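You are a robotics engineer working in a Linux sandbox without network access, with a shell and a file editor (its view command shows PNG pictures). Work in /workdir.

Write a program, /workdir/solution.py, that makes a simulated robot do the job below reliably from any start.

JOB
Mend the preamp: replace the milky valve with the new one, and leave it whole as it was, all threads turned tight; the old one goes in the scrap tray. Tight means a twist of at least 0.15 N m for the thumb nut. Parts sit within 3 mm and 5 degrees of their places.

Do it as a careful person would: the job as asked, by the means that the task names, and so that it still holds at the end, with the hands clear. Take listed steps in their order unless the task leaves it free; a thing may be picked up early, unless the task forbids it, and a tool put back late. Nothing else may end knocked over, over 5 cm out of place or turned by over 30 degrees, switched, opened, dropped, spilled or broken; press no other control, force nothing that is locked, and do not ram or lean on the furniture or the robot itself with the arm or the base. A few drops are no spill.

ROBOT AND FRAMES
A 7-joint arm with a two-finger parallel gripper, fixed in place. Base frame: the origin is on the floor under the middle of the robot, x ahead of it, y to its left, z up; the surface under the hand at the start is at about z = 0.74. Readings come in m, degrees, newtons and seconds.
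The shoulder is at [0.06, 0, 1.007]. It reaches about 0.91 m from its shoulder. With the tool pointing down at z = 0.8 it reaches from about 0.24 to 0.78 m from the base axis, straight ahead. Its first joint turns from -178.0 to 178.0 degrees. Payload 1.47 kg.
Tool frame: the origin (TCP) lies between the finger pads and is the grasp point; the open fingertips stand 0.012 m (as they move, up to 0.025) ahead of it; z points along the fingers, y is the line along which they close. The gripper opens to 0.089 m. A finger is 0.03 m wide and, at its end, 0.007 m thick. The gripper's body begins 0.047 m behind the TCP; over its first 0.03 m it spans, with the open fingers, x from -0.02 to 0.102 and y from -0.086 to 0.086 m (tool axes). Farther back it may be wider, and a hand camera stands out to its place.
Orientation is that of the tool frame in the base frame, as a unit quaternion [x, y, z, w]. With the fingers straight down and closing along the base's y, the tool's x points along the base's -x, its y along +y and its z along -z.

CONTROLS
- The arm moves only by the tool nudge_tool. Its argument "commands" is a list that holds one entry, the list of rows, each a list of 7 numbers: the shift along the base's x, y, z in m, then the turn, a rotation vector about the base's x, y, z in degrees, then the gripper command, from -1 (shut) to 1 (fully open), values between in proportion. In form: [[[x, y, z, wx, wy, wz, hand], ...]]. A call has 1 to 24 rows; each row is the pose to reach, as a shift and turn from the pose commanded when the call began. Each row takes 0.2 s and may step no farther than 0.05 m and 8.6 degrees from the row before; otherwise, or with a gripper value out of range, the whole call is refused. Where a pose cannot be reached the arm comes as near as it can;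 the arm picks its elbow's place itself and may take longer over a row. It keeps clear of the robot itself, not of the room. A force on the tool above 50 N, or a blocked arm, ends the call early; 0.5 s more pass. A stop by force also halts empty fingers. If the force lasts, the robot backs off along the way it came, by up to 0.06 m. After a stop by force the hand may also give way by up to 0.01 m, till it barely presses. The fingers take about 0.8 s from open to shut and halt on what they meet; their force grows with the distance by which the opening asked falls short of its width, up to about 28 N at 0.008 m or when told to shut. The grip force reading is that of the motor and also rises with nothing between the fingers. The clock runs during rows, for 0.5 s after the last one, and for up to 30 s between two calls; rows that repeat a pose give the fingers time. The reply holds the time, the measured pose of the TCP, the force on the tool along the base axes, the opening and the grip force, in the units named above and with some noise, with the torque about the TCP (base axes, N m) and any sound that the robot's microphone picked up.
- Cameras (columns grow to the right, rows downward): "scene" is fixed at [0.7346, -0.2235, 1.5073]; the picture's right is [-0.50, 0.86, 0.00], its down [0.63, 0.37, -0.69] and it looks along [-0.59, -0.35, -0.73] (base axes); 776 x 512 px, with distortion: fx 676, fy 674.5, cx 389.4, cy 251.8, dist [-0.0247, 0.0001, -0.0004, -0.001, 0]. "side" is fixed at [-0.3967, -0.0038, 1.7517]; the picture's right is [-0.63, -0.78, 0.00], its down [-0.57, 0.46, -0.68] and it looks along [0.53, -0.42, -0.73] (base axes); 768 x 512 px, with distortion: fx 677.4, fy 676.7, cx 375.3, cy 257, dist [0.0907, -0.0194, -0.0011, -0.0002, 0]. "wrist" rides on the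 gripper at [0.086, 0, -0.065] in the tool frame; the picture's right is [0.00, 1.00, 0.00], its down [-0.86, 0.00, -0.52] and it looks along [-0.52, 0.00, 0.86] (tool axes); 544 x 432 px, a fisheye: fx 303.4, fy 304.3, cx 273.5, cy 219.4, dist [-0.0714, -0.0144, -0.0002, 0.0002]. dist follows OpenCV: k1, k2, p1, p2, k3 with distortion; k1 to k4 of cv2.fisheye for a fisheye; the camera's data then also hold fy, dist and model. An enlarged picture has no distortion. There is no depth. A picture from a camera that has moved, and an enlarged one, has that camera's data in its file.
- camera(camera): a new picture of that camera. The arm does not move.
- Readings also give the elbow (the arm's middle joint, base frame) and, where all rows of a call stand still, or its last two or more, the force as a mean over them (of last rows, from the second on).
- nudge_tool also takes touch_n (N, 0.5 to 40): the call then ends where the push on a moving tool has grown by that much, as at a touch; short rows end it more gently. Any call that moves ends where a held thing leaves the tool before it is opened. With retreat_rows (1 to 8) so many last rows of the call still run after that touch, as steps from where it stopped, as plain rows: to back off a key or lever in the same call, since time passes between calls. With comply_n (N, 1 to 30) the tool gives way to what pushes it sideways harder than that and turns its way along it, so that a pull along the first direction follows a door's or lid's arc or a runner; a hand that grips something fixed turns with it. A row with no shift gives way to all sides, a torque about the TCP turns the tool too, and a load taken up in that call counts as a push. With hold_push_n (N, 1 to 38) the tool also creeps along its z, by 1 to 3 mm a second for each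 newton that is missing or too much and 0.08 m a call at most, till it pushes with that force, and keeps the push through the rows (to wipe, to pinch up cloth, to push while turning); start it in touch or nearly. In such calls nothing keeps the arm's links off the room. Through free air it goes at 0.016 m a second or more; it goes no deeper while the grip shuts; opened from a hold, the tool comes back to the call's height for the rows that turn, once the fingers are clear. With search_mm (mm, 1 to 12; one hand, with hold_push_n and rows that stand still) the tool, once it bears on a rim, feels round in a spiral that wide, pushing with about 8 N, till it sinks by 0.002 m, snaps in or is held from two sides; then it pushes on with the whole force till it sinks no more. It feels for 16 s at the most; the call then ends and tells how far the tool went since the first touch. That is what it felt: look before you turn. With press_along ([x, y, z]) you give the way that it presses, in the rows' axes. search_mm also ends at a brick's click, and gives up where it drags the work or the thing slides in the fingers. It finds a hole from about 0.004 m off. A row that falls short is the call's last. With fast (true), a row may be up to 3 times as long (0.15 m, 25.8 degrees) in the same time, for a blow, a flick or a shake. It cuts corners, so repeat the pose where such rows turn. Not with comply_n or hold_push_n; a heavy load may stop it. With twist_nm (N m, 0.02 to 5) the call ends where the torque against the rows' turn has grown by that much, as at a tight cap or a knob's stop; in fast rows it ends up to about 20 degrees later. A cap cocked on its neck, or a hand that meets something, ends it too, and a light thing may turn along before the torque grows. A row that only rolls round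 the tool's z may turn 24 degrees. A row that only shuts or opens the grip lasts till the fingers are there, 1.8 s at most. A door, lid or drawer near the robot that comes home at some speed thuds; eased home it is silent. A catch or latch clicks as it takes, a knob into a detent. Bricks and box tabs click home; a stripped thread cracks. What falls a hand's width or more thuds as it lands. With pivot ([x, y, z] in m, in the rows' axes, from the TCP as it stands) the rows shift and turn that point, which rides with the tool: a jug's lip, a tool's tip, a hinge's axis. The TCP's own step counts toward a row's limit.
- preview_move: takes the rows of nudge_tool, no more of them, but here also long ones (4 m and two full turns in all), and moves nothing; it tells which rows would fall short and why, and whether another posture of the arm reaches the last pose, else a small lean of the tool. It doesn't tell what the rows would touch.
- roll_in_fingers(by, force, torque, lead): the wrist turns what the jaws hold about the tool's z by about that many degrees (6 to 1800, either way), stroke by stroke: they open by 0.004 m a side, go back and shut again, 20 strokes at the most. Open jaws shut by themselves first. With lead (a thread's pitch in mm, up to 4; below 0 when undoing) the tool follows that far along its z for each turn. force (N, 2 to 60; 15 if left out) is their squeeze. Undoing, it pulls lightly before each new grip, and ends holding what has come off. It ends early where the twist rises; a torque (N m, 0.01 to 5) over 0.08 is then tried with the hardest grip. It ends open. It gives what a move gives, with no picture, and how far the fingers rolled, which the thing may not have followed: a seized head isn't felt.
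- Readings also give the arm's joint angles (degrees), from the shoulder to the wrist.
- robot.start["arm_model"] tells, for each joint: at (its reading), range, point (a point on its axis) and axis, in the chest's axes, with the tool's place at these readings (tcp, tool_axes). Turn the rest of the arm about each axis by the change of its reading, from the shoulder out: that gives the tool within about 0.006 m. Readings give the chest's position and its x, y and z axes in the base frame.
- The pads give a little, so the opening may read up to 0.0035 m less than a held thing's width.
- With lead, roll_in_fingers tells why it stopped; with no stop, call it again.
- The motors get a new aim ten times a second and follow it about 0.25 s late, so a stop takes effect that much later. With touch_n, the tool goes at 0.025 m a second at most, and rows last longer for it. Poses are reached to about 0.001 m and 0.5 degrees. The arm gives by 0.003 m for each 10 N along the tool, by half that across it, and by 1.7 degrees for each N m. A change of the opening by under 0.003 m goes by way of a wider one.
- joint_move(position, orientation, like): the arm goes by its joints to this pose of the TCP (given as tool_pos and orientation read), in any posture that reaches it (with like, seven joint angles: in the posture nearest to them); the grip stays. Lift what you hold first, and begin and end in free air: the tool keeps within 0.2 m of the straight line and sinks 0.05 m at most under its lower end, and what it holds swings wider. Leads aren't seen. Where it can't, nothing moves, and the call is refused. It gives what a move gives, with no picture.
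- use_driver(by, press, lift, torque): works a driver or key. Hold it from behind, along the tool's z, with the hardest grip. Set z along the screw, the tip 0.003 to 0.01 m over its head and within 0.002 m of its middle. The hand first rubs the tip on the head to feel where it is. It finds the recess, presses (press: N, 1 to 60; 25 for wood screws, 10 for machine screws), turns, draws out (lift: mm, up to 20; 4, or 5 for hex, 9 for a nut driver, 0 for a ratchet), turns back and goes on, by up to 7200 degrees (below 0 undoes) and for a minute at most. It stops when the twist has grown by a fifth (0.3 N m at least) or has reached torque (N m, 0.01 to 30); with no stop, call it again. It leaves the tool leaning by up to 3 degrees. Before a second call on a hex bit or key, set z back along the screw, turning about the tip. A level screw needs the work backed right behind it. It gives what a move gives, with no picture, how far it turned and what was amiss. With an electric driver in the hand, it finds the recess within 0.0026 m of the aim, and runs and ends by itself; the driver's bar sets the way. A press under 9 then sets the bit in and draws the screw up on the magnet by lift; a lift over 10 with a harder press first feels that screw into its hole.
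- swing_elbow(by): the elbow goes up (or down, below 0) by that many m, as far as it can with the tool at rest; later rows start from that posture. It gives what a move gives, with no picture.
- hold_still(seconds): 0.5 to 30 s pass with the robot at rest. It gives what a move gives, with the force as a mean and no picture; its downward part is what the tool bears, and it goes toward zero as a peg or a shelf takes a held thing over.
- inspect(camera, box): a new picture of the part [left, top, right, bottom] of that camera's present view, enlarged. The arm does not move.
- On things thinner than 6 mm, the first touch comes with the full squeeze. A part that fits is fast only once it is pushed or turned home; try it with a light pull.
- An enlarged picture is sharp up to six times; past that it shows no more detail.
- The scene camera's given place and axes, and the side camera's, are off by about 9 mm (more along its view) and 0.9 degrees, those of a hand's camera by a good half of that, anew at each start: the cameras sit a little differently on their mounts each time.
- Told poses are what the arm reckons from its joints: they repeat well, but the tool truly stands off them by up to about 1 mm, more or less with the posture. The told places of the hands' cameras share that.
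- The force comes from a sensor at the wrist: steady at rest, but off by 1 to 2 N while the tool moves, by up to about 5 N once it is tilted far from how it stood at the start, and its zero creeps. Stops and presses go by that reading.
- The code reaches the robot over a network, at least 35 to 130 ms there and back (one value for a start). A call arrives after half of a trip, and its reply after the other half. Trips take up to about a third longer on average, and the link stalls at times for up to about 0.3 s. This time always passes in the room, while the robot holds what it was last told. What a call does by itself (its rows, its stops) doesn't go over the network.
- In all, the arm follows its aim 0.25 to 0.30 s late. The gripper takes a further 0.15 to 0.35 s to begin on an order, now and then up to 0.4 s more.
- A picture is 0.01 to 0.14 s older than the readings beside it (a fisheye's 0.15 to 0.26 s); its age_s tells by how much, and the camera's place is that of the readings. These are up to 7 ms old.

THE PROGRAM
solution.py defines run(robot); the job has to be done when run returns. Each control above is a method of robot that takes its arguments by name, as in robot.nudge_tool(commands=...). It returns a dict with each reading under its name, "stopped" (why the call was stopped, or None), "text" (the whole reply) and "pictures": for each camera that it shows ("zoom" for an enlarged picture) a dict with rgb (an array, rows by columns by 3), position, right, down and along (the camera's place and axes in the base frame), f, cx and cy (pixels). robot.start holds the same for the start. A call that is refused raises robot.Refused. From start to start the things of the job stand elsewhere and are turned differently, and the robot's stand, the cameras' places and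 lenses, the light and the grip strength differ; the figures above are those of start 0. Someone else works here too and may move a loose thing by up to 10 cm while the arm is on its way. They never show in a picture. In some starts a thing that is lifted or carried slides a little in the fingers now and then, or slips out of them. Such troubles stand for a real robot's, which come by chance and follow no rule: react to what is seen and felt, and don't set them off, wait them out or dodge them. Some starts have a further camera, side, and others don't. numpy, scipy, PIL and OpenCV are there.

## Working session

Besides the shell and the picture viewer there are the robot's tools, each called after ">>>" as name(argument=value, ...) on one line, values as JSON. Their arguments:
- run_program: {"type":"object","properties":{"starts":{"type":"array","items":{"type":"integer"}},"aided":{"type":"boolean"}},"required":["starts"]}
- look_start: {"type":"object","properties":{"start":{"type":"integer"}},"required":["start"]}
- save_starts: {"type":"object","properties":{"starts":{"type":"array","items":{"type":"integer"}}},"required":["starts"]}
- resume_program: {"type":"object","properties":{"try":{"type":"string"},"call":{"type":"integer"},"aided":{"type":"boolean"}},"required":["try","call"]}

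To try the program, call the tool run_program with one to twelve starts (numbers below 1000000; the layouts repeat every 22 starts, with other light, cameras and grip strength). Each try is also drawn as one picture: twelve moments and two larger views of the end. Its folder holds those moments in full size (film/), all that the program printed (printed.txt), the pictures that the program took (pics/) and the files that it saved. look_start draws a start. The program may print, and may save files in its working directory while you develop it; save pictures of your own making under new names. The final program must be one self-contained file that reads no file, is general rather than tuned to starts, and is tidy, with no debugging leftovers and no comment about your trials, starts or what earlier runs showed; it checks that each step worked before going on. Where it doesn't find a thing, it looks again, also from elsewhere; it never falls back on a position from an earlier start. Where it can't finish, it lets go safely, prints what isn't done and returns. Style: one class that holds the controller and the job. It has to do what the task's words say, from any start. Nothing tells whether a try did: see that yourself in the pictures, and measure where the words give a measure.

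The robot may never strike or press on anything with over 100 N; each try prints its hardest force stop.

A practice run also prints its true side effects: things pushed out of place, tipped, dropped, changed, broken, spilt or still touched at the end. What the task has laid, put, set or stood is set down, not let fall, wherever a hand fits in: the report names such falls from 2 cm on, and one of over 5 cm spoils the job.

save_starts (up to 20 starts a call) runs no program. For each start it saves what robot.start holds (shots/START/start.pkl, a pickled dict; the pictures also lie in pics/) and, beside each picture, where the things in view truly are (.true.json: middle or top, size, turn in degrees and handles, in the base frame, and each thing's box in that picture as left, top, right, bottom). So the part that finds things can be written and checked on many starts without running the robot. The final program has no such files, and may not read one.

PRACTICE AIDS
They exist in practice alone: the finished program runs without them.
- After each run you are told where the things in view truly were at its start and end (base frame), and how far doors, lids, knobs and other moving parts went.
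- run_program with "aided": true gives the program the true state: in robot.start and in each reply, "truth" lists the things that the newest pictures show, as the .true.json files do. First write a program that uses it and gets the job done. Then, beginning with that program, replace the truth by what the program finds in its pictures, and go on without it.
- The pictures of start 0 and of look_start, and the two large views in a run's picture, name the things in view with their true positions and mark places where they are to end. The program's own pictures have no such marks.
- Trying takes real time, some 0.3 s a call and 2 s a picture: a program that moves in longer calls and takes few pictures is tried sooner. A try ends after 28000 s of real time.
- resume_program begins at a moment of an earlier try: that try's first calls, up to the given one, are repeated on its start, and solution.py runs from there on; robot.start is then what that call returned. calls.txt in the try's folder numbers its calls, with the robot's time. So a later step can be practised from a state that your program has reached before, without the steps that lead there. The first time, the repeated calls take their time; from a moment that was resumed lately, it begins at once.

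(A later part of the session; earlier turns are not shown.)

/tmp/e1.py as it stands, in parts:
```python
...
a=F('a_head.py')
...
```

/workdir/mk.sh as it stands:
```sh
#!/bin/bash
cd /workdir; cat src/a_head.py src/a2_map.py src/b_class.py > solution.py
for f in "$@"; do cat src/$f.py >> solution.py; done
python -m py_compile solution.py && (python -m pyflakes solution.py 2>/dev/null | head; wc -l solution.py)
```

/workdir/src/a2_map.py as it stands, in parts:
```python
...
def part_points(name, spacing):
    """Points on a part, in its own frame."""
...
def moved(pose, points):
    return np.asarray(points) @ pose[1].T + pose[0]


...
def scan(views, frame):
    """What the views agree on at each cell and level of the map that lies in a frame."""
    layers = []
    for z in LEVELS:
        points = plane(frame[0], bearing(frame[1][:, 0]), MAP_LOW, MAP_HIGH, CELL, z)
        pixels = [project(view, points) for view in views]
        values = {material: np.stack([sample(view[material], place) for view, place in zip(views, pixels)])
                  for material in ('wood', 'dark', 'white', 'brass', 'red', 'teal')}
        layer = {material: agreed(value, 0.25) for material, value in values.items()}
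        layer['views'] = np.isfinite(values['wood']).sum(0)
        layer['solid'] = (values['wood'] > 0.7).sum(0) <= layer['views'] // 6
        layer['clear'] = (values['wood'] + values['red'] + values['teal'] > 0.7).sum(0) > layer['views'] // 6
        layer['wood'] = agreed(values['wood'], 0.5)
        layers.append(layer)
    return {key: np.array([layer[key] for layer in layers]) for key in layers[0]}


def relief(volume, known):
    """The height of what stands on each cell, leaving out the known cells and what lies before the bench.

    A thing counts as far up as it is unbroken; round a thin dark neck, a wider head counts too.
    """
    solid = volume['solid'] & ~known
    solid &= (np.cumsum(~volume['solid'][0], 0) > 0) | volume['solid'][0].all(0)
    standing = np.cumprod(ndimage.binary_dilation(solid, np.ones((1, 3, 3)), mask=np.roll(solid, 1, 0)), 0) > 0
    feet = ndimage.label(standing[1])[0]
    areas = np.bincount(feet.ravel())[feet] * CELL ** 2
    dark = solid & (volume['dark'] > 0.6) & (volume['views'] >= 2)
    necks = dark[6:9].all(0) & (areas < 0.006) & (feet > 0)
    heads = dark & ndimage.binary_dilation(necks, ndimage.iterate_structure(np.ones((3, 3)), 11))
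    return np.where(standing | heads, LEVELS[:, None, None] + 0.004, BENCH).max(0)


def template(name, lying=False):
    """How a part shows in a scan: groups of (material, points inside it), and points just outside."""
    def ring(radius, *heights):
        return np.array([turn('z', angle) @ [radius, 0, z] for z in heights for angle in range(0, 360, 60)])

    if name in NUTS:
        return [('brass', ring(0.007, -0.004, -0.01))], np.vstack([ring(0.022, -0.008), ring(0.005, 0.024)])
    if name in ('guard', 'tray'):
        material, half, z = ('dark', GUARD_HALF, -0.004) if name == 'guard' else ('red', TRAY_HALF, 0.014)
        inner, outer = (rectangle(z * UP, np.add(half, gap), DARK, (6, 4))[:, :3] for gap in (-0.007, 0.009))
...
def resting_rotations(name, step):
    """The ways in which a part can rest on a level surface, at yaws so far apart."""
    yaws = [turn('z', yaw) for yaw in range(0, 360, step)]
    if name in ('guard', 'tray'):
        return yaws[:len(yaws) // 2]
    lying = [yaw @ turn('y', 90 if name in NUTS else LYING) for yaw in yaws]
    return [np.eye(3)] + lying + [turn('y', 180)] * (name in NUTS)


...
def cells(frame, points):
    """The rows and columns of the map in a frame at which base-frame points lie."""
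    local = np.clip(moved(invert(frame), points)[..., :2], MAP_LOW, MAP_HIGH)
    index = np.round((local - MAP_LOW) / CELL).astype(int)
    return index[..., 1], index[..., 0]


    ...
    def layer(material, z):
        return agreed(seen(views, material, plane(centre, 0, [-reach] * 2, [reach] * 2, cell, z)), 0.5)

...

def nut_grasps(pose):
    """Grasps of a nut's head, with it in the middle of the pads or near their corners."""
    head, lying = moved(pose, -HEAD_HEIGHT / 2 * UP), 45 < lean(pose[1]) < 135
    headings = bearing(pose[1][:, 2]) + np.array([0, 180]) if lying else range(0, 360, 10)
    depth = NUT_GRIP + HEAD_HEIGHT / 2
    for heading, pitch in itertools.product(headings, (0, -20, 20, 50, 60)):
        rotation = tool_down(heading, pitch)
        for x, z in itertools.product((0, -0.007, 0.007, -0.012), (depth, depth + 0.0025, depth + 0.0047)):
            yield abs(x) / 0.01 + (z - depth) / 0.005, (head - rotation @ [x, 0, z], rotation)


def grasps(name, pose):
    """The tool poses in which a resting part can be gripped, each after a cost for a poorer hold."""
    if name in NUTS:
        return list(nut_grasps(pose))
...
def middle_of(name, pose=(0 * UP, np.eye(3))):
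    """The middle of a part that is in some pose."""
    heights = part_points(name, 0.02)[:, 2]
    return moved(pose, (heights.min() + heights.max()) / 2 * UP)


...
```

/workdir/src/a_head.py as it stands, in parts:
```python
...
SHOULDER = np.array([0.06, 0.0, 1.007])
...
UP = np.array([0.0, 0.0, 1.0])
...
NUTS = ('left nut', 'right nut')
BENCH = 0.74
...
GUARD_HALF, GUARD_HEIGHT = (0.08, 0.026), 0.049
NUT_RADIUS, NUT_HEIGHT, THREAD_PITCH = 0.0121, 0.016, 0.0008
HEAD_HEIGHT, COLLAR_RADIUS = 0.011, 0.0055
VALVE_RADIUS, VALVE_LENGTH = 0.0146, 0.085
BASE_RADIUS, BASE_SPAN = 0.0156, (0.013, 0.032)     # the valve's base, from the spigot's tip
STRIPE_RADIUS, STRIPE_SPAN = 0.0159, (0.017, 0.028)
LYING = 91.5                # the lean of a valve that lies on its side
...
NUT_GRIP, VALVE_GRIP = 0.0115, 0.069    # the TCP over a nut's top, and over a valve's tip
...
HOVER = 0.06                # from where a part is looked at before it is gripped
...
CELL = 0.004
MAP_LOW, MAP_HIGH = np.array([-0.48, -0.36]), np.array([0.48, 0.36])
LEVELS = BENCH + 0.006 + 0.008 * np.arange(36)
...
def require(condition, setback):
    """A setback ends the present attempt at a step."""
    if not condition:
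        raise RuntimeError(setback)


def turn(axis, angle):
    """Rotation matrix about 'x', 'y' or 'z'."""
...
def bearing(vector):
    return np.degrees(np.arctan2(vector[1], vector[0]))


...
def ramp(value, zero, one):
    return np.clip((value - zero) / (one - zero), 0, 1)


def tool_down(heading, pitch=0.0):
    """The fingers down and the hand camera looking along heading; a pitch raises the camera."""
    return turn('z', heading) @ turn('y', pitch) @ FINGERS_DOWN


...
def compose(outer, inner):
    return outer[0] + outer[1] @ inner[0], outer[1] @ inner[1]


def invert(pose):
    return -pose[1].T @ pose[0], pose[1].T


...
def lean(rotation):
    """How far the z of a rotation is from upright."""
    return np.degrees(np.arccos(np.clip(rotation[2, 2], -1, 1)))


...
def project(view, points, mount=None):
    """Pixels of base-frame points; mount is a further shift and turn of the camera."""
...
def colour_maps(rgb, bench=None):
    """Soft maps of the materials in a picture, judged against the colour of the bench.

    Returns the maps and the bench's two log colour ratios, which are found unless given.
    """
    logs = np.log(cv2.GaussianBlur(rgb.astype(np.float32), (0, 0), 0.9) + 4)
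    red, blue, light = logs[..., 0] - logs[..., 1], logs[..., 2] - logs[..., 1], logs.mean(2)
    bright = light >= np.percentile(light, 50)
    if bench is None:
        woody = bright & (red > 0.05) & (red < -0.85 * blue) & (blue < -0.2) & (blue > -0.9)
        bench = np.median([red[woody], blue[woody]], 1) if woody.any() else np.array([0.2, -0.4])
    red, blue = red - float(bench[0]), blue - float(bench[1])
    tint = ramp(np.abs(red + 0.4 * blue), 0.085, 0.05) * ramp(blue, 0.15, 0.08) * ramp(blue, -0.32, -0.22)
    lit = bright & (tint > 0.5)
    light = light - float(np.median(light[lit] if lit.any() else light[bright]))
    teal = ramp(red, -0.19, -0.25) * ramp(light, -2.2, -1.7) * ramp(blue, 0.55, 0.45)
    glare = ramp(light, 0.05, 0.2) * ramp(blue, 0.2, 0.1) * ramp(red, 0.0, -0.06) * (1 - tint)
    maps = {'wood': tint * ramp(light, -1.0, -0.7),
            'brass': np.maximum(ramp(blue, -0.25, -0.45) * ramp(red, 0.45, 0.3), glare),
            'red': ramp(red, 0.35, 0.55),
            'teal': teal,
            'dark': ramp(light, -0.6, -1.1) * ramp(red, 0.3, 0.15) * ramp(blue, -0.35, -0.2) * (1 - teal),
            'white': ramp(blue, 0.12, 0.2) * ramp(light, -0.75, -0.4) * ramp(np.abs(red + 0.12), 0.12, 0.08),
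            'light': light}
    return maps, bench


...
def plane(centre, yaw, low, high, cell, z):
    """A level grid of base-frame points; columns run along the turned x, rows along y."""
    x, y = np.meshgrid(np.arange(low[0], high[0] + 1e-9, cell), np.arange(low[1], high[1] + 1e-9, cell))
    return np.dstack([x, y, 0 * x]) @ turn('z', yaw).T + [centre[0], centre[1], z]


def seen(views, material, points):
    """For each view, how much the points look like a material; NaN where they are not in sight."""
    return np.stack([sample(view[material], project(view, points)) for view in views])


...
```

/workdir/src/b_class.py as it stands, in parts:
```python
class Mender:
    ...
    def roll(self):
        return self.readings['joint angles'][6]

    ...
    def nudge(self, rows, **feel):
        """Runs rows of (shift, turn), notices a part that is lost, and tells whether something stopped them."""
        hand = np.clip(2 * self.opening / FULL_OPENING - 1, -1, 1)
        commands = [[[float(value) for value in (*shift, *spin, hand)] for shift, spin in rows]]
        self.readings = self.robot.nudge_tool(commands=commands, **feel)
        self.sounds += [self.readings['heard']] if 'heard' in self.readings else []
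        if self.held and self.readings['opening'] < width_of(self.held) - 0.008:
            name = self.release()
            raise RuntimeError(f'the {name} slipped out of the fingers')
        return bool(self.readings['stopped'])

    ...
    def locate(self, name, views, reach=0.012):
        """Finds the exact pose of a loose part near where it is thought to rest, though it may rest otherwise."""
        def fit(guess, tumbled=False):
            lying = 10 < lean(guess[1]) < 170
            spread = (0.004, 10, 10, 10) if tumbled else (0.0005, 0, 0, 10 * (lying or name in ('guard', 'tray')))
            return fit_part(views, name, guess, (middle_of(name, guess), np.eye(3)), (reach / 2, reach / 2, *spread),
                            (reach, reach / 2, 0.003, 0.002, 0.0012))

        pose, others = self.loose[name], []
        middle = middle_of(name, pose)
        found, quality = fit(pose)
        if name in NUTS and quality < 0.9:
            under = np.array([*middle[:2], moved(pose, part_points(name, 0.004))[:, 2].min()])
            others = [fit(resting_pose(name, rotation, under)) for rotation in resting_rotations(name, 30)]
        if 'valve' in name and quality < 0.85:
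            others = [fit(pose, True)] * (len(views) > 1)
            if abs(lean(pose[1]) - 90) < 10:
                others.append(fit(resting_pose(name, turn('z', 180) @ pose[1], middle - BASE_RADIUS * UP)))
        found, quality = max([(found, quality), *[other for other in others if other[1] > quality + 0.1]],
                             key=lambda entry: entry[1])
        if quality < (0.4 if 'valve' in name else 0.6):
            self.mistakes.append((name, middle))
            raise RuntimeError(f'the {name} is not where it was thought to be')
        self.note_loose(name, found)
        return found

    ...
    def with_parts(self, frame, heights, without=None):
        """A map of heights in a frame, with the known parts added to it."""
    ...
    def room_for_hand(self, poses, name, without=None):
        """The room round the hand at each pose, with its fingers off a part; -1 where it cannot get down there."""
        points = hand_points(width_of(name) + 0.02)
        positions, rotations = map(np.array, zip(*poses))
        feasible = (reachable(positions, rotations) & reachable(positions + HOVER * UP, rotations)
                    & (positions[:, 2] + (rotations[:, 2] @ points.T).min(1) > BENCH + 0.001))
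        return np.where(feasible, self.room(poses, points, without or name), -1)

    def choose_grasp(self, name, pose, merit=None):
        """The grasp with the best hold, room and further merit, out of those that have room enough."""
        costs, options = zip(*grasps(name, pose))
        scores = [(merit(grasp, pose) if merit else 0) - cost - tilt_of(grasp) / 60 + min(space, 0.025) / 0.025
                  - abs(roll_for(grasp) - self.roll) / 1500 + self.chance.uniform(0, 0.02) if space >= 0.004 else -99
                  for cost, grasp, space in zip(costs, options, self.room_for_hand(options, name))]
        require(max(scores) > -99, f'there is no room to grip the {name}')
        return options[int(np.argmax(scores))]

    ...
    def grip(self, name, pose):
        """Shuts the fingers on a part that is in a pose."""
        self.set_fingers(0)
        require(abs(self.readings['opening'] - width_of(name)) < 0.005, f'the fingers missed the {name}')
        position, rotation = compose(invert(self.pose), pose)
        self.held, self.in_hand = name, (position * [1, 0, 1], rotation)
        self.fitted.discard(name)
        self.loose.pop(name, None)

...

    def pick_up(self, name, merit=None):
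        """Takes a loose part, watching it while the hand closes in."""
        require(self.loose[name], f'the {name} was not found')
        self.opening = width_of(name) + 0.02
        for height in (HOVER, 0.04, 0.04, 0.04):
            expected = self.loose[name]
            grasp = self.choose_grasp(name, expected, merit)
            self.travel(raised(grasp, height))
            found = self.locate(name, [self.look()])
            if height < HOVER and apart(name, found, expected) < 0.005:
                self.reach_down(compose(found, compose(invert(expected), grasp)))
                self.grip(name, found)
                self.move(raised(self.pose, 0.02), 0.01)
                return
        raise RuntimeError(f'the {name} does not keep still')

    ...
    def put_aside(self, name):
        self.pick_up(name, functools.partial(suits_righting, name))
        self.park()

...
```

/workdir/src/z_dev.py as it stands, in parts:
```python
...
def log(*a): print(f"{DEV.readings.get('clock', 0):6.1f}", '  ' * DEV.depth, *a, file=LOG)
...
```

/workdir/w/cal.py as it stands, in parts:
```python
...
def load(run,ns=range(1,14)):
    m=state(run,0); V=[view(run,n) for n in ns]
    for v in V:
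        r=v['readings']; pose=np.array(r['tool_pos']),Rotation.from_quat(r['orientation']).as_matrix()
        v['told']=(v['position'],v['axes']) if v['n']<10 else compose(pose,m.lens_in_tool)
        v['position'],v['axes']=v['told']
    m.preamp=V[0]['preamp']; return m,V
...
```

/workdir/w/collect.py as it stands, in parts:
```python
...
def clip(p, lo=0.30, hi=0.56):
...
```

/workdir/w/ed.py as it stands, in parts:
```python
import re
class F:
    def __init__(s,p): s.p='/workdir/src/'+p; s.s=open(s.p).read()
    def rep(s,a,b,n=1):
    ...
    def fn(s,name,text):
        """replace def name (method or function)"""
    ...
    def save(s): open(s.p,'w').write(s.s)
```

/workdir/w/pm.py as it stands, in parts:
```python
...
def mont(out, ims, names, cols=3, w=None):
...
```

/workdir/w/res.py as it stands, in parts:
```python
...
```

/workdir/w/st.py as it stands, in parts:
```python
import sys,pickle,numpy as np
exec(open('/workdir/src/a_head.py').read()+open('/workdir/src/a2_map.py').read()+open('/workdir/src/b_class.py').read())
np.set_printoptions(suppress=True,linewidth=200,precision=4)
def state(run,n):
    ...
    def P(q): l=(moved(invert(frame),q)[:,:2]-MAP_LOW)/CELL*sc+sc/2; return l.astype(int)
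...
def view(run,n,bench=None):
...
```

View /tmp/a.png

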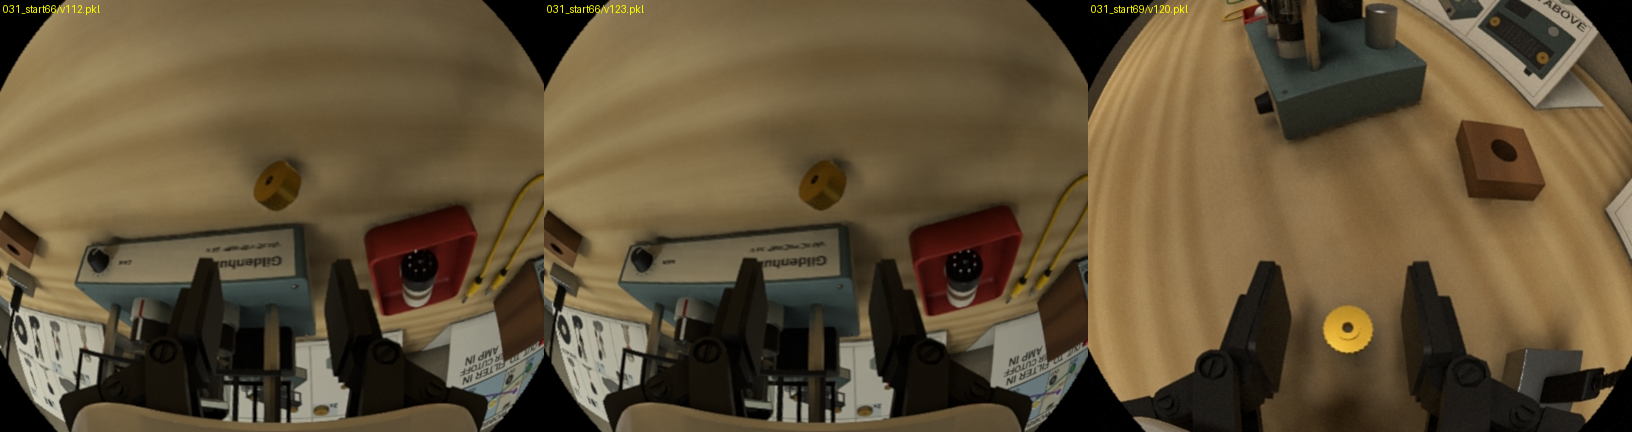

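```bash
cd /workdir && cat > /tmp/t.py <<'E'
import sys; sys.path.insert(0,'w')
from st import *
v=view('031_start69',120); r=v['readings']; P=v['preamp']
print({k:r[k] for k in ('tool_pos','orientation','joint angles','elbow')})
R=Rotation.from_quat(r['orientation']).as_matrix(); p=np.array(r['tool_pos'])
L=lambda q: moved(invert(P),q)
print('tcp',L(p),'flange',L(p-0.247*R[:,2]),'elbow',L(r['elbow']),'shoulder',L(SHOULDER), 'x axis', P[1].T@R[:,0])
st=pickle.load(open('shots/0/start.pkl','rb')); print(st['arm_model'])
for t in v['truth']:
    if 'centre' in t: print(t['name'],L(t['centre']),t.get('size'))
E
python /tmp/t.py; ls runs/031_start69 | grep -v pkl | head; ls runs/031_start69/film
```

```text
{'tool_pos': [0.3545, -0.4271, 0.8066], 'orientation': [0.853, 0.152, 0.492, -0.084], 'joint angles': [-62.2, 34.3, -16.5, 112.5, 73.6, 75.7, -145.9], 'elbow': [0.1432, -0.1899, 1.2211]}
tcp [ 0.2461 -0.0531  0.8066] flange [ 0.4395 -0.144   0.9305] elbow [ 0.228  -0.3703  1.2211] shoulder [ 0.1527 -0.5634  1.007 ] x axis [-0.4571  0.2068  0.865 ]
{'at': [-24.76, -11.55, -19.2, 97.56, -3.78, 93.37, 136.21], 'range': [[-175.0, 175.0], [-116.0, 118.0], [-175.0, 175.0], [-3.0, 181.0], [-175.0, 175.0], [-95.0, 178.0], [-175.0, 175.0]], 'point': [[0.06, 0.0, 0.0], [0.06, 0.0, 0.0], [0.0067, 0.0246, 0.2871], [0.0436, -0.0114, 0.297], [0.2835, -0.2487, 0.3943], [0.2835, -0.2487, 0.3943], [0.3383, -0.3013, 0.2973]], 'axis': [[0.0, 0.0, 1.0], [0.4189, 0.908, 0.0], [-0.1819, 0.0839, 0.9797], [0.6881, 0.7226, 0.0659], [0.7202, -0.6912, 0.0587], [0.6924, 0.7215, 0.0001], [0.0, 0.0002, -1.0]], 'slides': [False, False, False, False, False, False, False], 'tcp': [0.3383, -0.3013, 0.1475], 'tool_axes': [[-1.0, 0.0005, 0.0], [0.0005, 1.0, 0.0002], [0.0, 0.0002, -1.0]]}
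valve guard [0.0003 0.     0.859 ] [0.16, 0.052, 0.049]
thumb nut [-0.0683 -0.0007  0.892 ] [0.025, 0.024, 0.016]
thumb nut [ 0.2351 -0.0479  0.748 ] [0.025, 0.024, 0.016]
valve [-0.0266  0.      0.828 ] [0.032, 0.031, 0.085]
new valve [0.0257 0.     0.828 ] [0.032, 0.031, 0.085]
milky valve [-0.197   0.0303  0.759 ] [0.032, 0.031, 0.085]
stand stem [ 0.3553 -0.0605  0.78  ] [0.028, 0.028, 0.081]
shield holder [0.3248 0.0293 0.752 ] [0.048, 0.048, 0.024]
pop shield [0.3248 0.0293 0.869 ] [0.016, 0.084, 0.243]
valve holder [0.1784 0.0977 0.751 ] [0.056, 0.056, 0.022]
preamp gain knob [ 0.064  -0.0424  0.764 ] None
stand base [ 0.4734 -0.0159  0.758 ] [0.126, 0.11, 0.036]
valve preamp [-0.0004  0.0234  0.817 ] [0.19, 0.12, 0.154]
leaflet [0.4696 0.2832 0.873 ] [0.42, 0.193, 0.265]
calls.txt
film
film.png
log.txt
map013.png
map027.png
map040.png
map074.png
map089.png
map101.png
00_0s.png
01_40s.png
02_85s.png
03_129s.png
04_200s.png
05_277s.png
06_414s.png
07_567s.png
08_698s.png
09_825s.png
10_969s.png
11_1132s.png
```

```bash
cd /workdir && python - <<'E'
import sys; sys.path.insert(0,'w')
from pm import mont
from PIL import Image; import numpy as np, glob
fs=['runs/031_start69/film/10_969s.png','runs/031_start69/film/11_1132s.png']+sorted(glob.glob('runs/031_start69/map*.png'))[-1:]
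mont('/tmp/a.png',[np.array(Image.open(f).convert('RGB')) for f in fs],fs,3,620)
E
```

```text
(1860, 465)
```

View /tmp/a.png

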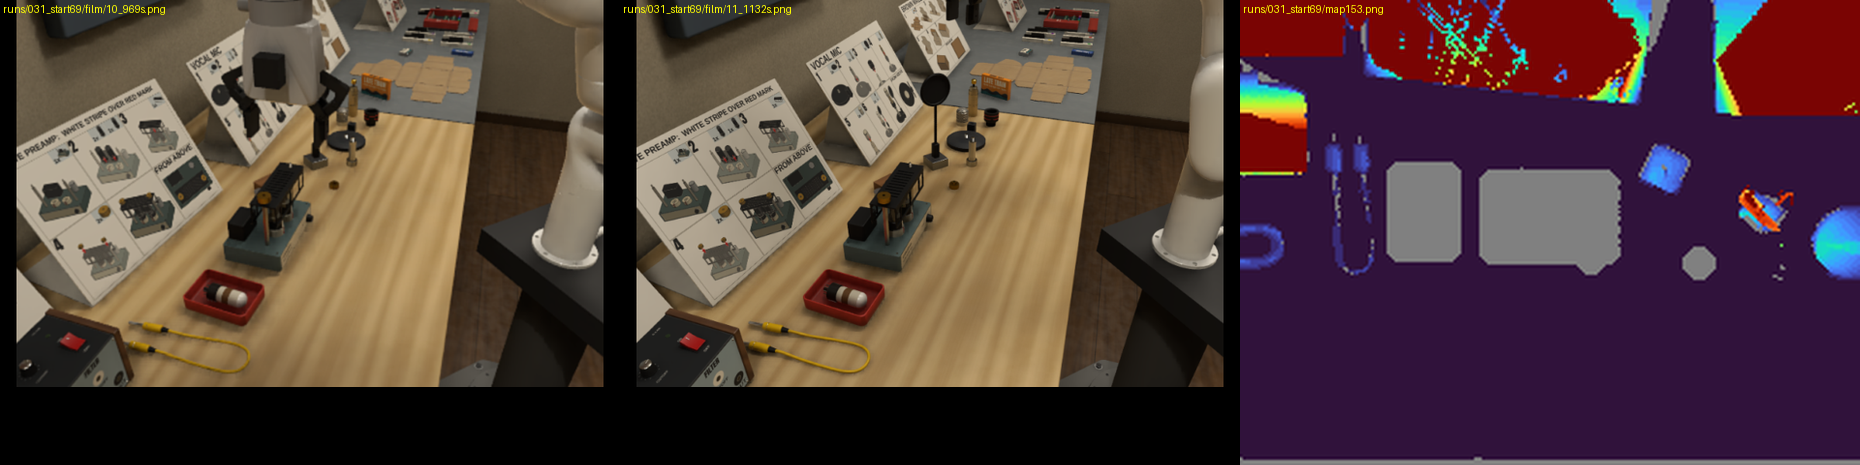

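```bash
cd /workdir && cat > /tmp/t.py <<'E'
import sys,glob; sys.path.insert(0,'w')
from st import *
ims=[];names=[]
for run in ['031_start69','031_start66','029_start58','029_start61']:
    vs=[view(run,n) for n in range(1,10)]
    T=[t for v in vs for t in v['truth'] if t['name']=='stand stem']
    if not T: print(run,'none'); continue
    c=np.array(T[0]['centre']); print(run,moved(invert(vs[0]['preamp']),c))
    k=0
    for v in vs:
        u=project(v,c)
        if 30<u[0]<514 and 30<u[1]<402 and np.isfinite(v['wood'][int(u[1]),int(u[0])]) and k<5:
            k+=1
            a=cv2.getRectSubPix(v['rgb'],(90,90),tuple(map(float,u))); b=cv2.getRectSubPix(np.nan_to_num(v['wood']).astype(np.float32),(90,90),tuple(map(float,u)))
            ims+= [cv2.resize(np.hstack([a,np.dstack([b*255]*3).astype(np.uint8)]),None,fx=2,fy=2)]; names.append(f"{run} {v['n']}")
    while k<5: ims.append(np.zeros((180,360,3),np.uint8)); names.append(''); k+=1
mont('/tmp/a.png',ims,names,5)
E
python /tmp/t.py
```

```text
031_start69 [ 0.3543 -0.074   0.78  ]
031_start66 [ 0.3493 -0.0527  0.78  ]
029_start58 [ 0.3406 -0.0935  0.78  ]
029_start61 [ 0.3506 -0.0842  0.78  ]
(1800, 720)
```

View /tmp/a.png

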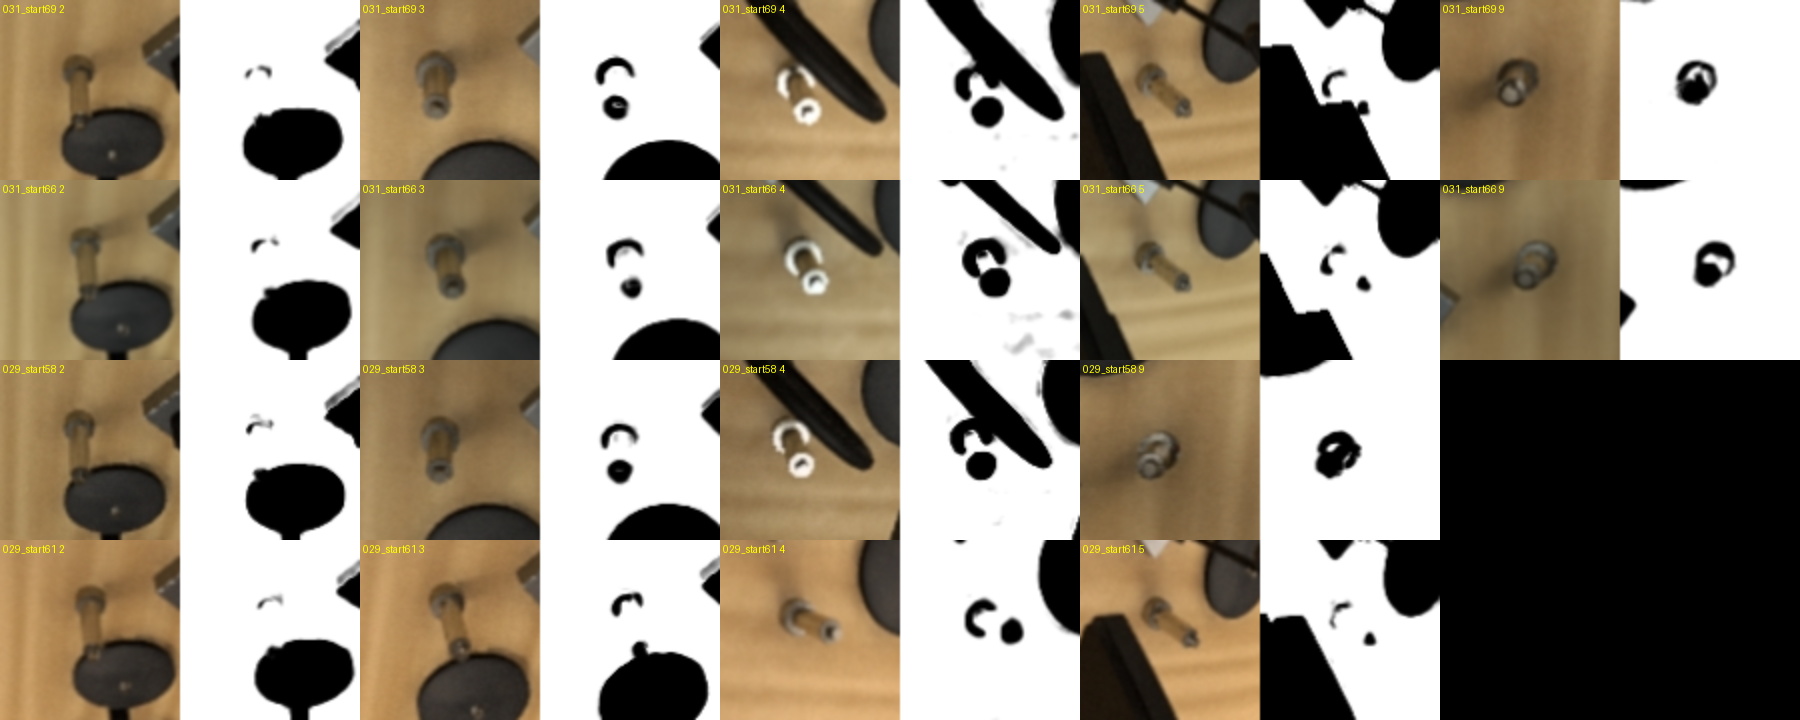

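```bash
cd /workdir && cat > /tmp/t.py <<'E'
import sys,glob,os; sys.path.insert(0,'w')
from st import *
ims=[];names=[]
runs=[os.path.basename(d) for d in sorted(glob.glob('runs/029_*')+glob.glob('runs/031_*'))]
for run in runs[:12]:
    vs=[view(run,n) for n in range(1,10)]
    f=sorted(glob.glob(f'runs/{run}/state*.pkl'),key=lambda s:int(s.split('state')[1][:-4]))[1]
    m=state(run,int(f.split('state')[1][:-4]))
    if not m.chart: continue
    T=[t for v in vs for t in v['truth'] if t['name']=='stand stem']
    c=np.array(T[0]['centre'])
    for v in vs:
        r=v['readings']; tool=np.array(r['tool_pos']),Rotation.from_quat(r['orientation']).as_matrix()
        v['position'],v['axes']=compose(compose(tool,m.lens_in_tool),m.mount)
        L=np.nan_to_num(v['light']); bh=cv2.morphologyEx(L,cv2.MORPH_BLACKHAT,cv2.getStructuringElement(cv2.MORPH_ELLIPSE,(21,21)))
        v['plain']=v['wood']*ramp(bh,0.2,0.1)
    vol=scan(vs,m.preamp)
    odd=[]
    for z in LEVELS:
        pts=plane(m.preamp[0],bearing(m.preamp[1][:,0]),MAP_LOW,MAP_HIGH,CELL,z); val=seen(vs,'plain',pts)
        odd.append((val>0.7).sum(0)<=np.isfinite(val).sum(0)//6)
    odd=np.array(odd)
    known=ndimage.binary_fill_holes(m.with_parts(m.preamp,np.zeros(odd.shape[1:]))>0)
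    known=ndimage.binary_erosion(ndimage.binary_dilation(known,iterations=6),iterations=3)
    h0=relief(vol,known); h1=relief(dict(vol,solid=odd),known)
    r_,c_=cells(m.preamp,c); print(run,h0[r_-3:r_+4,c_-3:c_+4].max(),h1[r_-3:r_+4,c_-3:c_+4].max())
    im=[cv2.applyColorMap(np.clip((h-BENCH)/.2*255,0,255).astype(np.uint8),cv2.COLORMAP_TURBO)[::-1,:,::-1] for h in (h0,h1)]
    ims.append(np.hstack(im)); names.append(run)
mont('/tmp/a.png',ims,names,3,640)
E
python /tmp/t.py
```

```text
029_start56 0.74 0.83
029_start57 0.758 0.83
029_start58 0.758 0.83
029_start59 0.74 0.83
029_start60 0.74 0.83
029_start61 0.74 0.83
029_start62 0.75 0.83
029_start63 0.74 0.83
031_start57 0.758 0.838
031_start64 0.74 0.83
031_start65 0.758 0.83
031_start66 0.74 0.83
(1920, 960)
```

View /tmp/a.png

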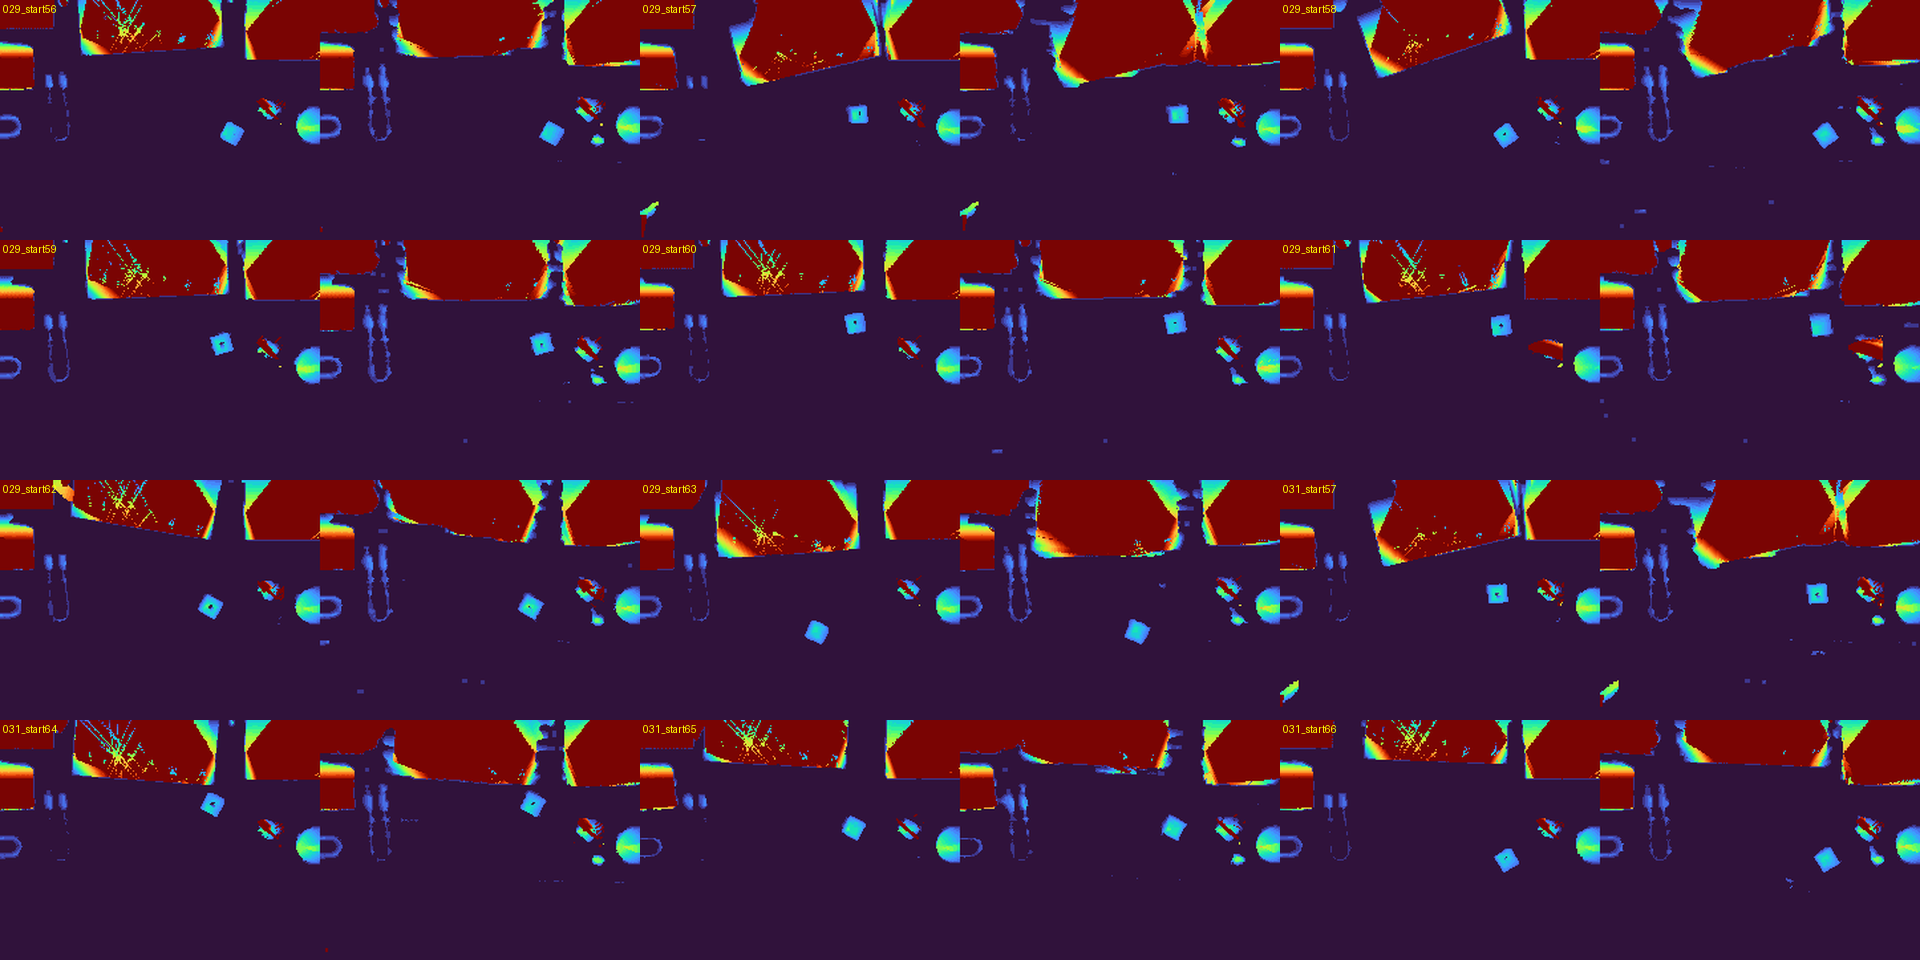

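```bash
cd /workdir && cp -r src src_bak_2010 && cat > /tmp/e.py <<'E'
import sys; sys.path.insert(0,'w')
from ed import F
a=F('a_head.py')
a.rep("""HEAD_HEIGHT, COLLAR_RADIUS = 0.011, 0.0055
""","""HEAD_HEIGHT, COLLAR_RADIUS = 0.011, 0.0055
TIPPED = 37                 # the lean of a nut that rests on its collar and its rim
""")
a.rep("""    maps = {'wood': tint * ramp(light, -1.0, -0.7),
""","""    wood = tint * ramp(light, -1.0, -0.7)
    dimmed = cv2.morphologyEx(light, cv2.MORPH_BLACKHAT, cv2.getStructuringElement(cv2.MORPH_ELLIPSE, (21, 21)))
    maps = {'wood': wood,
            'even wood': wood * ramp(dimmed, 0.2, 0.1),
""")
a.save()
m=F('a2_map.py')
m.rep("""for material in ('wood', 'dark', 'white', 'brass', 'red', 'teal')}""","""for material in ('wood', 'even wood', 'dark', 'white', 'brass', 'red', 'teal')}""")
m.rep("""        layer['clear'] =""","""        layer['dim'] = (values['even wood'] > 0.7).sum(0) <= layer['views'] // 6
        layer['clear'] =""")
m.fn('relief','''
def relief(volume, known):
    """The height of what stands on each cell, leaving out the known cells and what lies before the bench.

    A thing counts as far up as it is unbroken; round a thin dark neck, a wider head counts too.
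    Chrome mirrors the bench and is only dimmer: it counts where it is tall and stands alone.
    """
    def unbroken(filled):
        return np.cumprod(ndimage.binary_dilation(filled, np.ones((1, 3, 3)), mask=np.roll(filled, 1, 0)), 0) > 0

    def top(filled):
        return np.where(filled, LEVELS[:, None, None] + 0.004, BENCH).max(0)

    wanted = ~known & ((np.cumsum(~volume['solid'][0], 0) > 0) | volume['solid'][0].all(0))
    solid = volume['solid'] & wanted
    standing = unbroken(solid)
    feet = ndimage.label(standing[1])[0]
    areas = np.bincount(feet.ravel())[feet] * CELL ** 2
    dark = solid & (volume['dark'] > 0.6) & (volume['views'] >= 2)
    necks = dark[6:9].all(0) & (areas < 0.006) & (feet > 0)
    heads = dark & ndimage.binary_dilation(necks, ndimage.iterate_structure(np.ones((3, 3)), 11))
    heights, chrome = top(standing | heads), top(unbroken(volume['dim'] & wanted))
    alone = (ndimage.maximum_filter(heights, 9) < BENCH + 0.04) & ~ndimage.maximum_filter(known, 5)
    return np.where(alone & (chrome > BENCH + 0.04), chrome, heights)
''')
m.rep("""    lying = [yaw @ turn('y', 90 if name in NUTS else LYING) for yaw in yaws]
    return [np.eye(3)] + lying + [turn('y', 180)] * (name in NUTS)
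""","""    fallen = [yaw @ turn('y', angle) for angle in ((TIPPED, 90) if name in NUTS else (LYING,)) for yaw in yaws]
    return [np.eye(3)] + fallen + [turn('y', 180)] * (name in NUTS)
""")
m.fn('nut_grasps','''
def nut_grasps(pose):
    """Grasps across a nut's head, near the middle of the pads or their corners; of a lying nut, also by its ends."""
    head, axis = moved(pose, -HEAD_HEIGHT / 2 * UP), bearing(pose[1][:, 2])
    headings = (axis, axis + 180) if 10 < lean(pose[1]) < 170 else range(0, 360, 10)
    ways = [(0, head, heading) for heading in headings]
    if 60 < lean(pose[1]) < 120:
        ways += [(3, middle_of(NUTS[0], pose), axis + side) for side in (-90, 90)]
    depth = NUT_GRIP + HEAD_HEIGHT / 2
    for (cost, middle, heading), pitch in itertools.product(ways, (0, -20, 20, TIPPED, 50, 60)):
        rotation = tool_down(heading, pitch)
        for x, z in itertools.product((0, -0.007, 0.007, -0.012), (depth, depth + 0.0025, depth + 0.0047)):
            yield cost + abs(x) / 0.01 + (z - depth) / 0.005, (middle - rotation @ [x, 0, z], rotation)
''')
m.fn('width_of','''
def width_of(name, in_hand=np.eye(3)):
    """A part's width between the fingers, at some rotation in the hand."""
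    if name in NUTS:
        return NUT_HEIGHT if abs(in_hand[1, 2]) > 0.7 else 2 * NUT_RADIUS
    return 2 * (GUARD_HALF[1] if name == 'guard' else VALVE_RADIUS)
''')
m.save()
b=F('b_class.py')
b.rep("self.readings['opening'] < width_of(self.held) - 0.008:","self.readings['opening'] < width_of(self.held, self.in_hand[1]) - 0.008:")
b.rep("""        require(abs(self.readings['opening'] - width_of(name)) < 0.005, f'the fingers missed the {name}')
        position, rotation = compose(invert(self.pose), pose)
        self.held, self.in_hand = name, (position * [1, 0, 1], rotation)
""","""        position, rotation = compose(invert(self.pose), pose)
        require(abs(self.readings['opening'] - width_of(name, rotation)) < 0.005, f'the fingers missed the {name}')
        self.held, self.in_hand = name, (position - middle_of(name, (position, rotation)) * [0, 1, 0], rotation)
""")
b.rep("if name in NUTS and quality < 0.9:","if name in NUTS and quality < 0.8:")
b.rep('''    def choose_grasp(self''','''    def can_grip(self, name):
        return self.room_for_hand([grasp for _, grasp in grasps(name, self.loose[name])], name).max() >= 0.004

    def choose_grasp(self''')
b.rep('''    def pick_up(self, name, merit=None):
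        """Takes a loose part, watching it while the hand closes in."""
        require(self.loose[name], f'the {name} was not found')
        self.opening = width_of(name) + 0.02
        for height in (HOVER, 0.04, 0.04, 0.04):
            expected = self.loose[name]
''','''    def make_room(self, name):
        """Where a loose part cannot be gripped, puts its nearest neighbour aside that can."""
        if not self.can_grip(name):
            points = moved(self.loose[name], part_points(name, 0.02))
            gaps = {other: np.linalg.norm(moved(pose, part_points(other, 0.02))[:, None] - points, axis=2).min()
                    for other, pose in self.loose.items()
                    if pose and other not in (*self.done, 'tray') and self.can_grip(other)}
            if gaps and min(gaps.values()) < 0.08:
                self.put_aside(min(gaps, key=gaps.get))

    def pick_up(self, name, merit=None):
        """Takes a loose part, watching it while the hand closes in."""
        require(self.loose[name], f'the {name} was not found')
        for height in (HOVER, 0.04, 0.04, 0.04):
            self.make_room(name)
            self.opening, expected = width_of(name) + 0.02, self.loose[name]
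''')
b.save()
E
python /tmp/e.py && ./mk.sh z_dev && cat > /tmp/t.py <<'E'
import sys,glob,os,re,time; sys.path.insert(0,'w')
from st import *
ims=[];names=[]
for d in sorted(glob.glob('runs/031_*')):
  run=os.path.basename(d)
  L=open(d+'/log.txt').read()
  maps=sorted(glob.glob(d+'/map*.png'))
  # state after each recover
  calls=[int(x) for x in re.findall(r'preamp at .*\n.*== \w+ .*call (\d+)',L)]
  for mp,c in list(zip(maps,calls))[1:5]:
    n=int(mp[-7:-4]); m=state(run,c)
    vs=[view(run,k) for k in range(n-8,n+1)]
    vol=scan(vs,m.preamp)
    known=ndimage.binary_fill_holes(m.with_parts(m.preamp,np.zeros(vol['solid'].shape[1:]))>0)
    known=ndimage.binary_erosion(ndimage.binary_dilation(known,iterations=6),iterations=3)
    h1=relief(vol,known); h0=relief(dict(vol,dim=vol['solid']),known)
    lab,k=ndimage.label(h1>h0+.01)
    print(run,n,[(tuple(np.round((np.array(ndimage.center_of_mass(lab==i))[::-1]*CELL+MAP_LOW)*1e3).astype(int).tolist()),int((lab==i).sum()),round(h1[lab==i].max(),3).item()) for i in range(1,k+1) if ndimage.center_of_mass(lab==i)[0]*CELL+MAP_LOW[1]<.1])
E
python /tmp/t.py
```

```text
1893 solution.py
031_start57 25 [((354, -61), 44, 0.838)]
031_start57 37 [((353, -61), 43, 0.838)]
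031_start57 49 [((351, -61), 46, 0.83)]
031_start57 60 [((354, -60), 43, 0.83)]
031_start64 27 [((-413, -354), 5, 1.03), ((-277, -354), 5, 1.03), ((52, -350), 6, 1.03), ((356, -62), 52, 0.83)]
031_start64 40 [((-429, -355), 3, 1.03), ((-404, -353), 4, 1.03), ((354, -61), 44, 0.83)]
031_start64 63 [((-348, -353), 4, 1.03), ((-99, -354), 5, 1.03), ((21, -354), 5, 1.03), ((355, -60), 46, 0.83)]
031_start64 94 [((-344, -353), 4, 1.03), ((-32, -353), 4, 1.03), ((356, -61), 43, 0.83)]
031_start65 25 [((228, -356), 1, 0.998), ((354, -60), 44, 0.83)]
031_start65 44 [((335, -350), 5, 1.03), ((363, -63), 13, 0.822), ((347, -56), 20, 0.822)]
031_start65 56 [((40, -110), 2, 0.782), ((355, -59), 47, 0.83)]
031_start65 87 [((355, -59), 44, 0.83)]
031_start66 23 [((303, -353), 3, 1.03), ((58, -350), 11, 1.03), ((-472, -320), 1, 1.03), ((-468, -316), 1, 1.03), ((352, -59), 46, 0.83)]
031_start66 33 [((80, -351), 4, 1.03), ((353, -59), 49, 0.83)]
031_start66 59 [((295, -351), 4, 1.03), ((352, -59), 51, 0.83)]
031_start66 75 [((335, -354), 5, 1.03), ((352, -59), 47, 0.83), ((336, -40), 1, 0.782)]
031_start67 27 [((353, -59), 50, 0.83), ((336, -40), 1, 0.782)]
031_start67 53 [((354, -60), 48, 0.83)]
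031_start67 80 [((351, -59), 46, 0.83)]
031_start67 90 [((354, -60), 48, 0.838)]
031_start68 25 [((-112, -350), 6, 1.03), ((356, -61), 44, 0.83)]
031_start68 35 [((7, -351), 4, 1.03), ((467, -350), 5, 1.03), ((354, -60), 42, 0.83)]
031_start68 48 [((-120, -350), 5, 1.03), ((356, -60), 48, 0.83)]
031_start68 60 [((-104, -350), 4, 1.03), ((355, -61), 46, 0.83)]
031_start69 27 [((-84, -350), 6, 1.03), ((355, -60), 46, 0.83)]
031_start69 40 [((354, -60), 41, 0.83)]
031_start69 74 [((-480, -318), 2, 1.03), ((354, -61), 39, 0.83)]
031_start69 89 [((354, -61), 40, 0.83)]
031_start70 25 [((242, -352), 2, 0.918), ((300, -350), 6, 1.03), ((236, -348), 1, 0.958), ((353, -59), 41, 0.83), ((376, -64), 1, 0.782), ((-284, 56), 1, 0.782)]
031_start70 35 [((-33, -350), 5, 1.03), ((-9, -350), 5, 1.03), ((353, -60), 39, 0.83)]
031_start70 48 [((348, -350), 6, 1.03), ((356, -61), 46, 0.83)]
031_start70 79 [((353, -60), 38, 0.83)]
```

```bash
cd /workdir && cat > /tmp/e.py <<'E'
import sys; sys.path.insert(0,'w')
from ed import F
m=F('a2_map.py')
m.rep("""    return np.where(alone & (chrome > BENCH + 0.04), chrome, heights)
""","""    return np.where(ndimage.binary_opening(alone & (chrome > BENCH + 0.04), np.ones((3, 3))), chrome, heights)
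""")
m.save()
E
python /tmp/e.py && ./mk.sh z_dev && python /tmp/t.py | awk '{print $1,$2,NF,$3,$4,$5,$6,$7,$8,$9}' | sort -k3,3n | tail -8; python w/res.py 031_start66 542
```

```text
1893 solution.py
031_start69 27 6 [((353, -59), 40, 0.83)]   
031_start69 40 6 [((355, -61), 38, 0.83)]   
031_start69 74 6 [((353, -61), 32, 0.83)]   
031_start69 89 6 [((354, -60), 36, 0.83)]   
031_start70 25 6 [((354, -60), 36, 0.83)]   
031_start70 35 6 [((353, -60), 35, 0.83)]   
031_start70 48 6 [((355, -60), 40, 0.83)]   
031_start70 79 6 [((354, -60), 35, 0.83)]   
```

>>> resume_program(try="031_start66", call=542, aided=true)

```text
start 66: the program ran to its end; ended at 1151 s after 105 calls; force stops 0; side effects: none; picture: runs/032_start66/film.png
truly, at the start (base frame, m): valve guard middle [0.195, -0.506, 0.859], turned -180.0 degrees; thumb nut middle [0.263, -0.506, 0.892], turned -180.0 degrees; thumb nut middle [0.127, -0.506, 0.892], turned -180.0 degrees; valve middle [0.221, -0.506, 0.828], turned -180.0 degrees; new valve middle [0.077, -0.345, 0.782], turned 108.0 degrees; milky valve middle [0.169, -0.506, 0.828], turned -180.0 degrees; scrap tray top [0.385, -0.537, 0.744], turned -167.0 degrees; pop shield middle [-0.13, -0.535, 0.869], turned -130.0 degrees; preamp gain knob middle [0.131, -0.463, 0.764], turned to -140.0 degrees (shut -140.0, open 140.0); valve preamp middle [0.195, -0.53, 0.817], turned -180.0 degrees; valve holder middle [-0.007, -0.445, 0.751], turned -149.0 degrees; stand stem middle [-0.16, -0.445, 0.78], turned 180.0 degrees; shield holder middle [-0.13, -0.535, 0.752], turned -130.0 degrees; scrap tray middle [0.385, -0.537, 0.754], turned -167.0 degrees
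truly, at the end (base frame, m): valve guard middle [0.194, -0.506, 0.859], turned 180.0 degrees; thumb nut middle [0.127, -0.506, 0.892], turned 137.0 degrees; thumb nut middle [0.263, -0.506, 0.892], turned -154.0 degrees; valve middle [0.221, -0.506, 0.828], turned 180.0 degrees; new valve middle [0.169, -0.506, 0.829], turned -169.0 degrees; milky valve middle [0.384, -0.542, 0.759], turned 22.0 degrees; scrap tray top [0.385, -0.537, 0.744], turned -167.0 degrees; pop shield middle [-0.13, -0.535, 0.869], turned -130.0 degrees; valve preamp middle [0.195, -0.53, 0.817], turned 180.0 degrees; preamp gain knob middle [0.131, -0.463, 0.764], turned to -140.0 degrees (shut -140.0, open 140.0); valve holder middle [-0.007, -0.445, 0.751], turned -149.0 degrees
truly, parts that move: preamp gain knob turns from -140 (shut) to 140 (open) degrees: -140 at the start, -140 to -140 on the way, -140 at the end; red power switch turns from -14 (shut) to 14 (open) degrees: -14 at the start, -14 to -14 on the way, -14 at the end; desktop synth cutoff knob turns from -140 (shut) to 140 (open) degrees: 75 at the start, 75 to 75 on the way, 75 at the end; desktop synth volume knob turns from -140 (shut) to 140 (open) degrees: -60 at the start, -60 to -60 on the way, -60 at the end
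The preamp is mended.
clock 1151.1 real 262 looks 120
```

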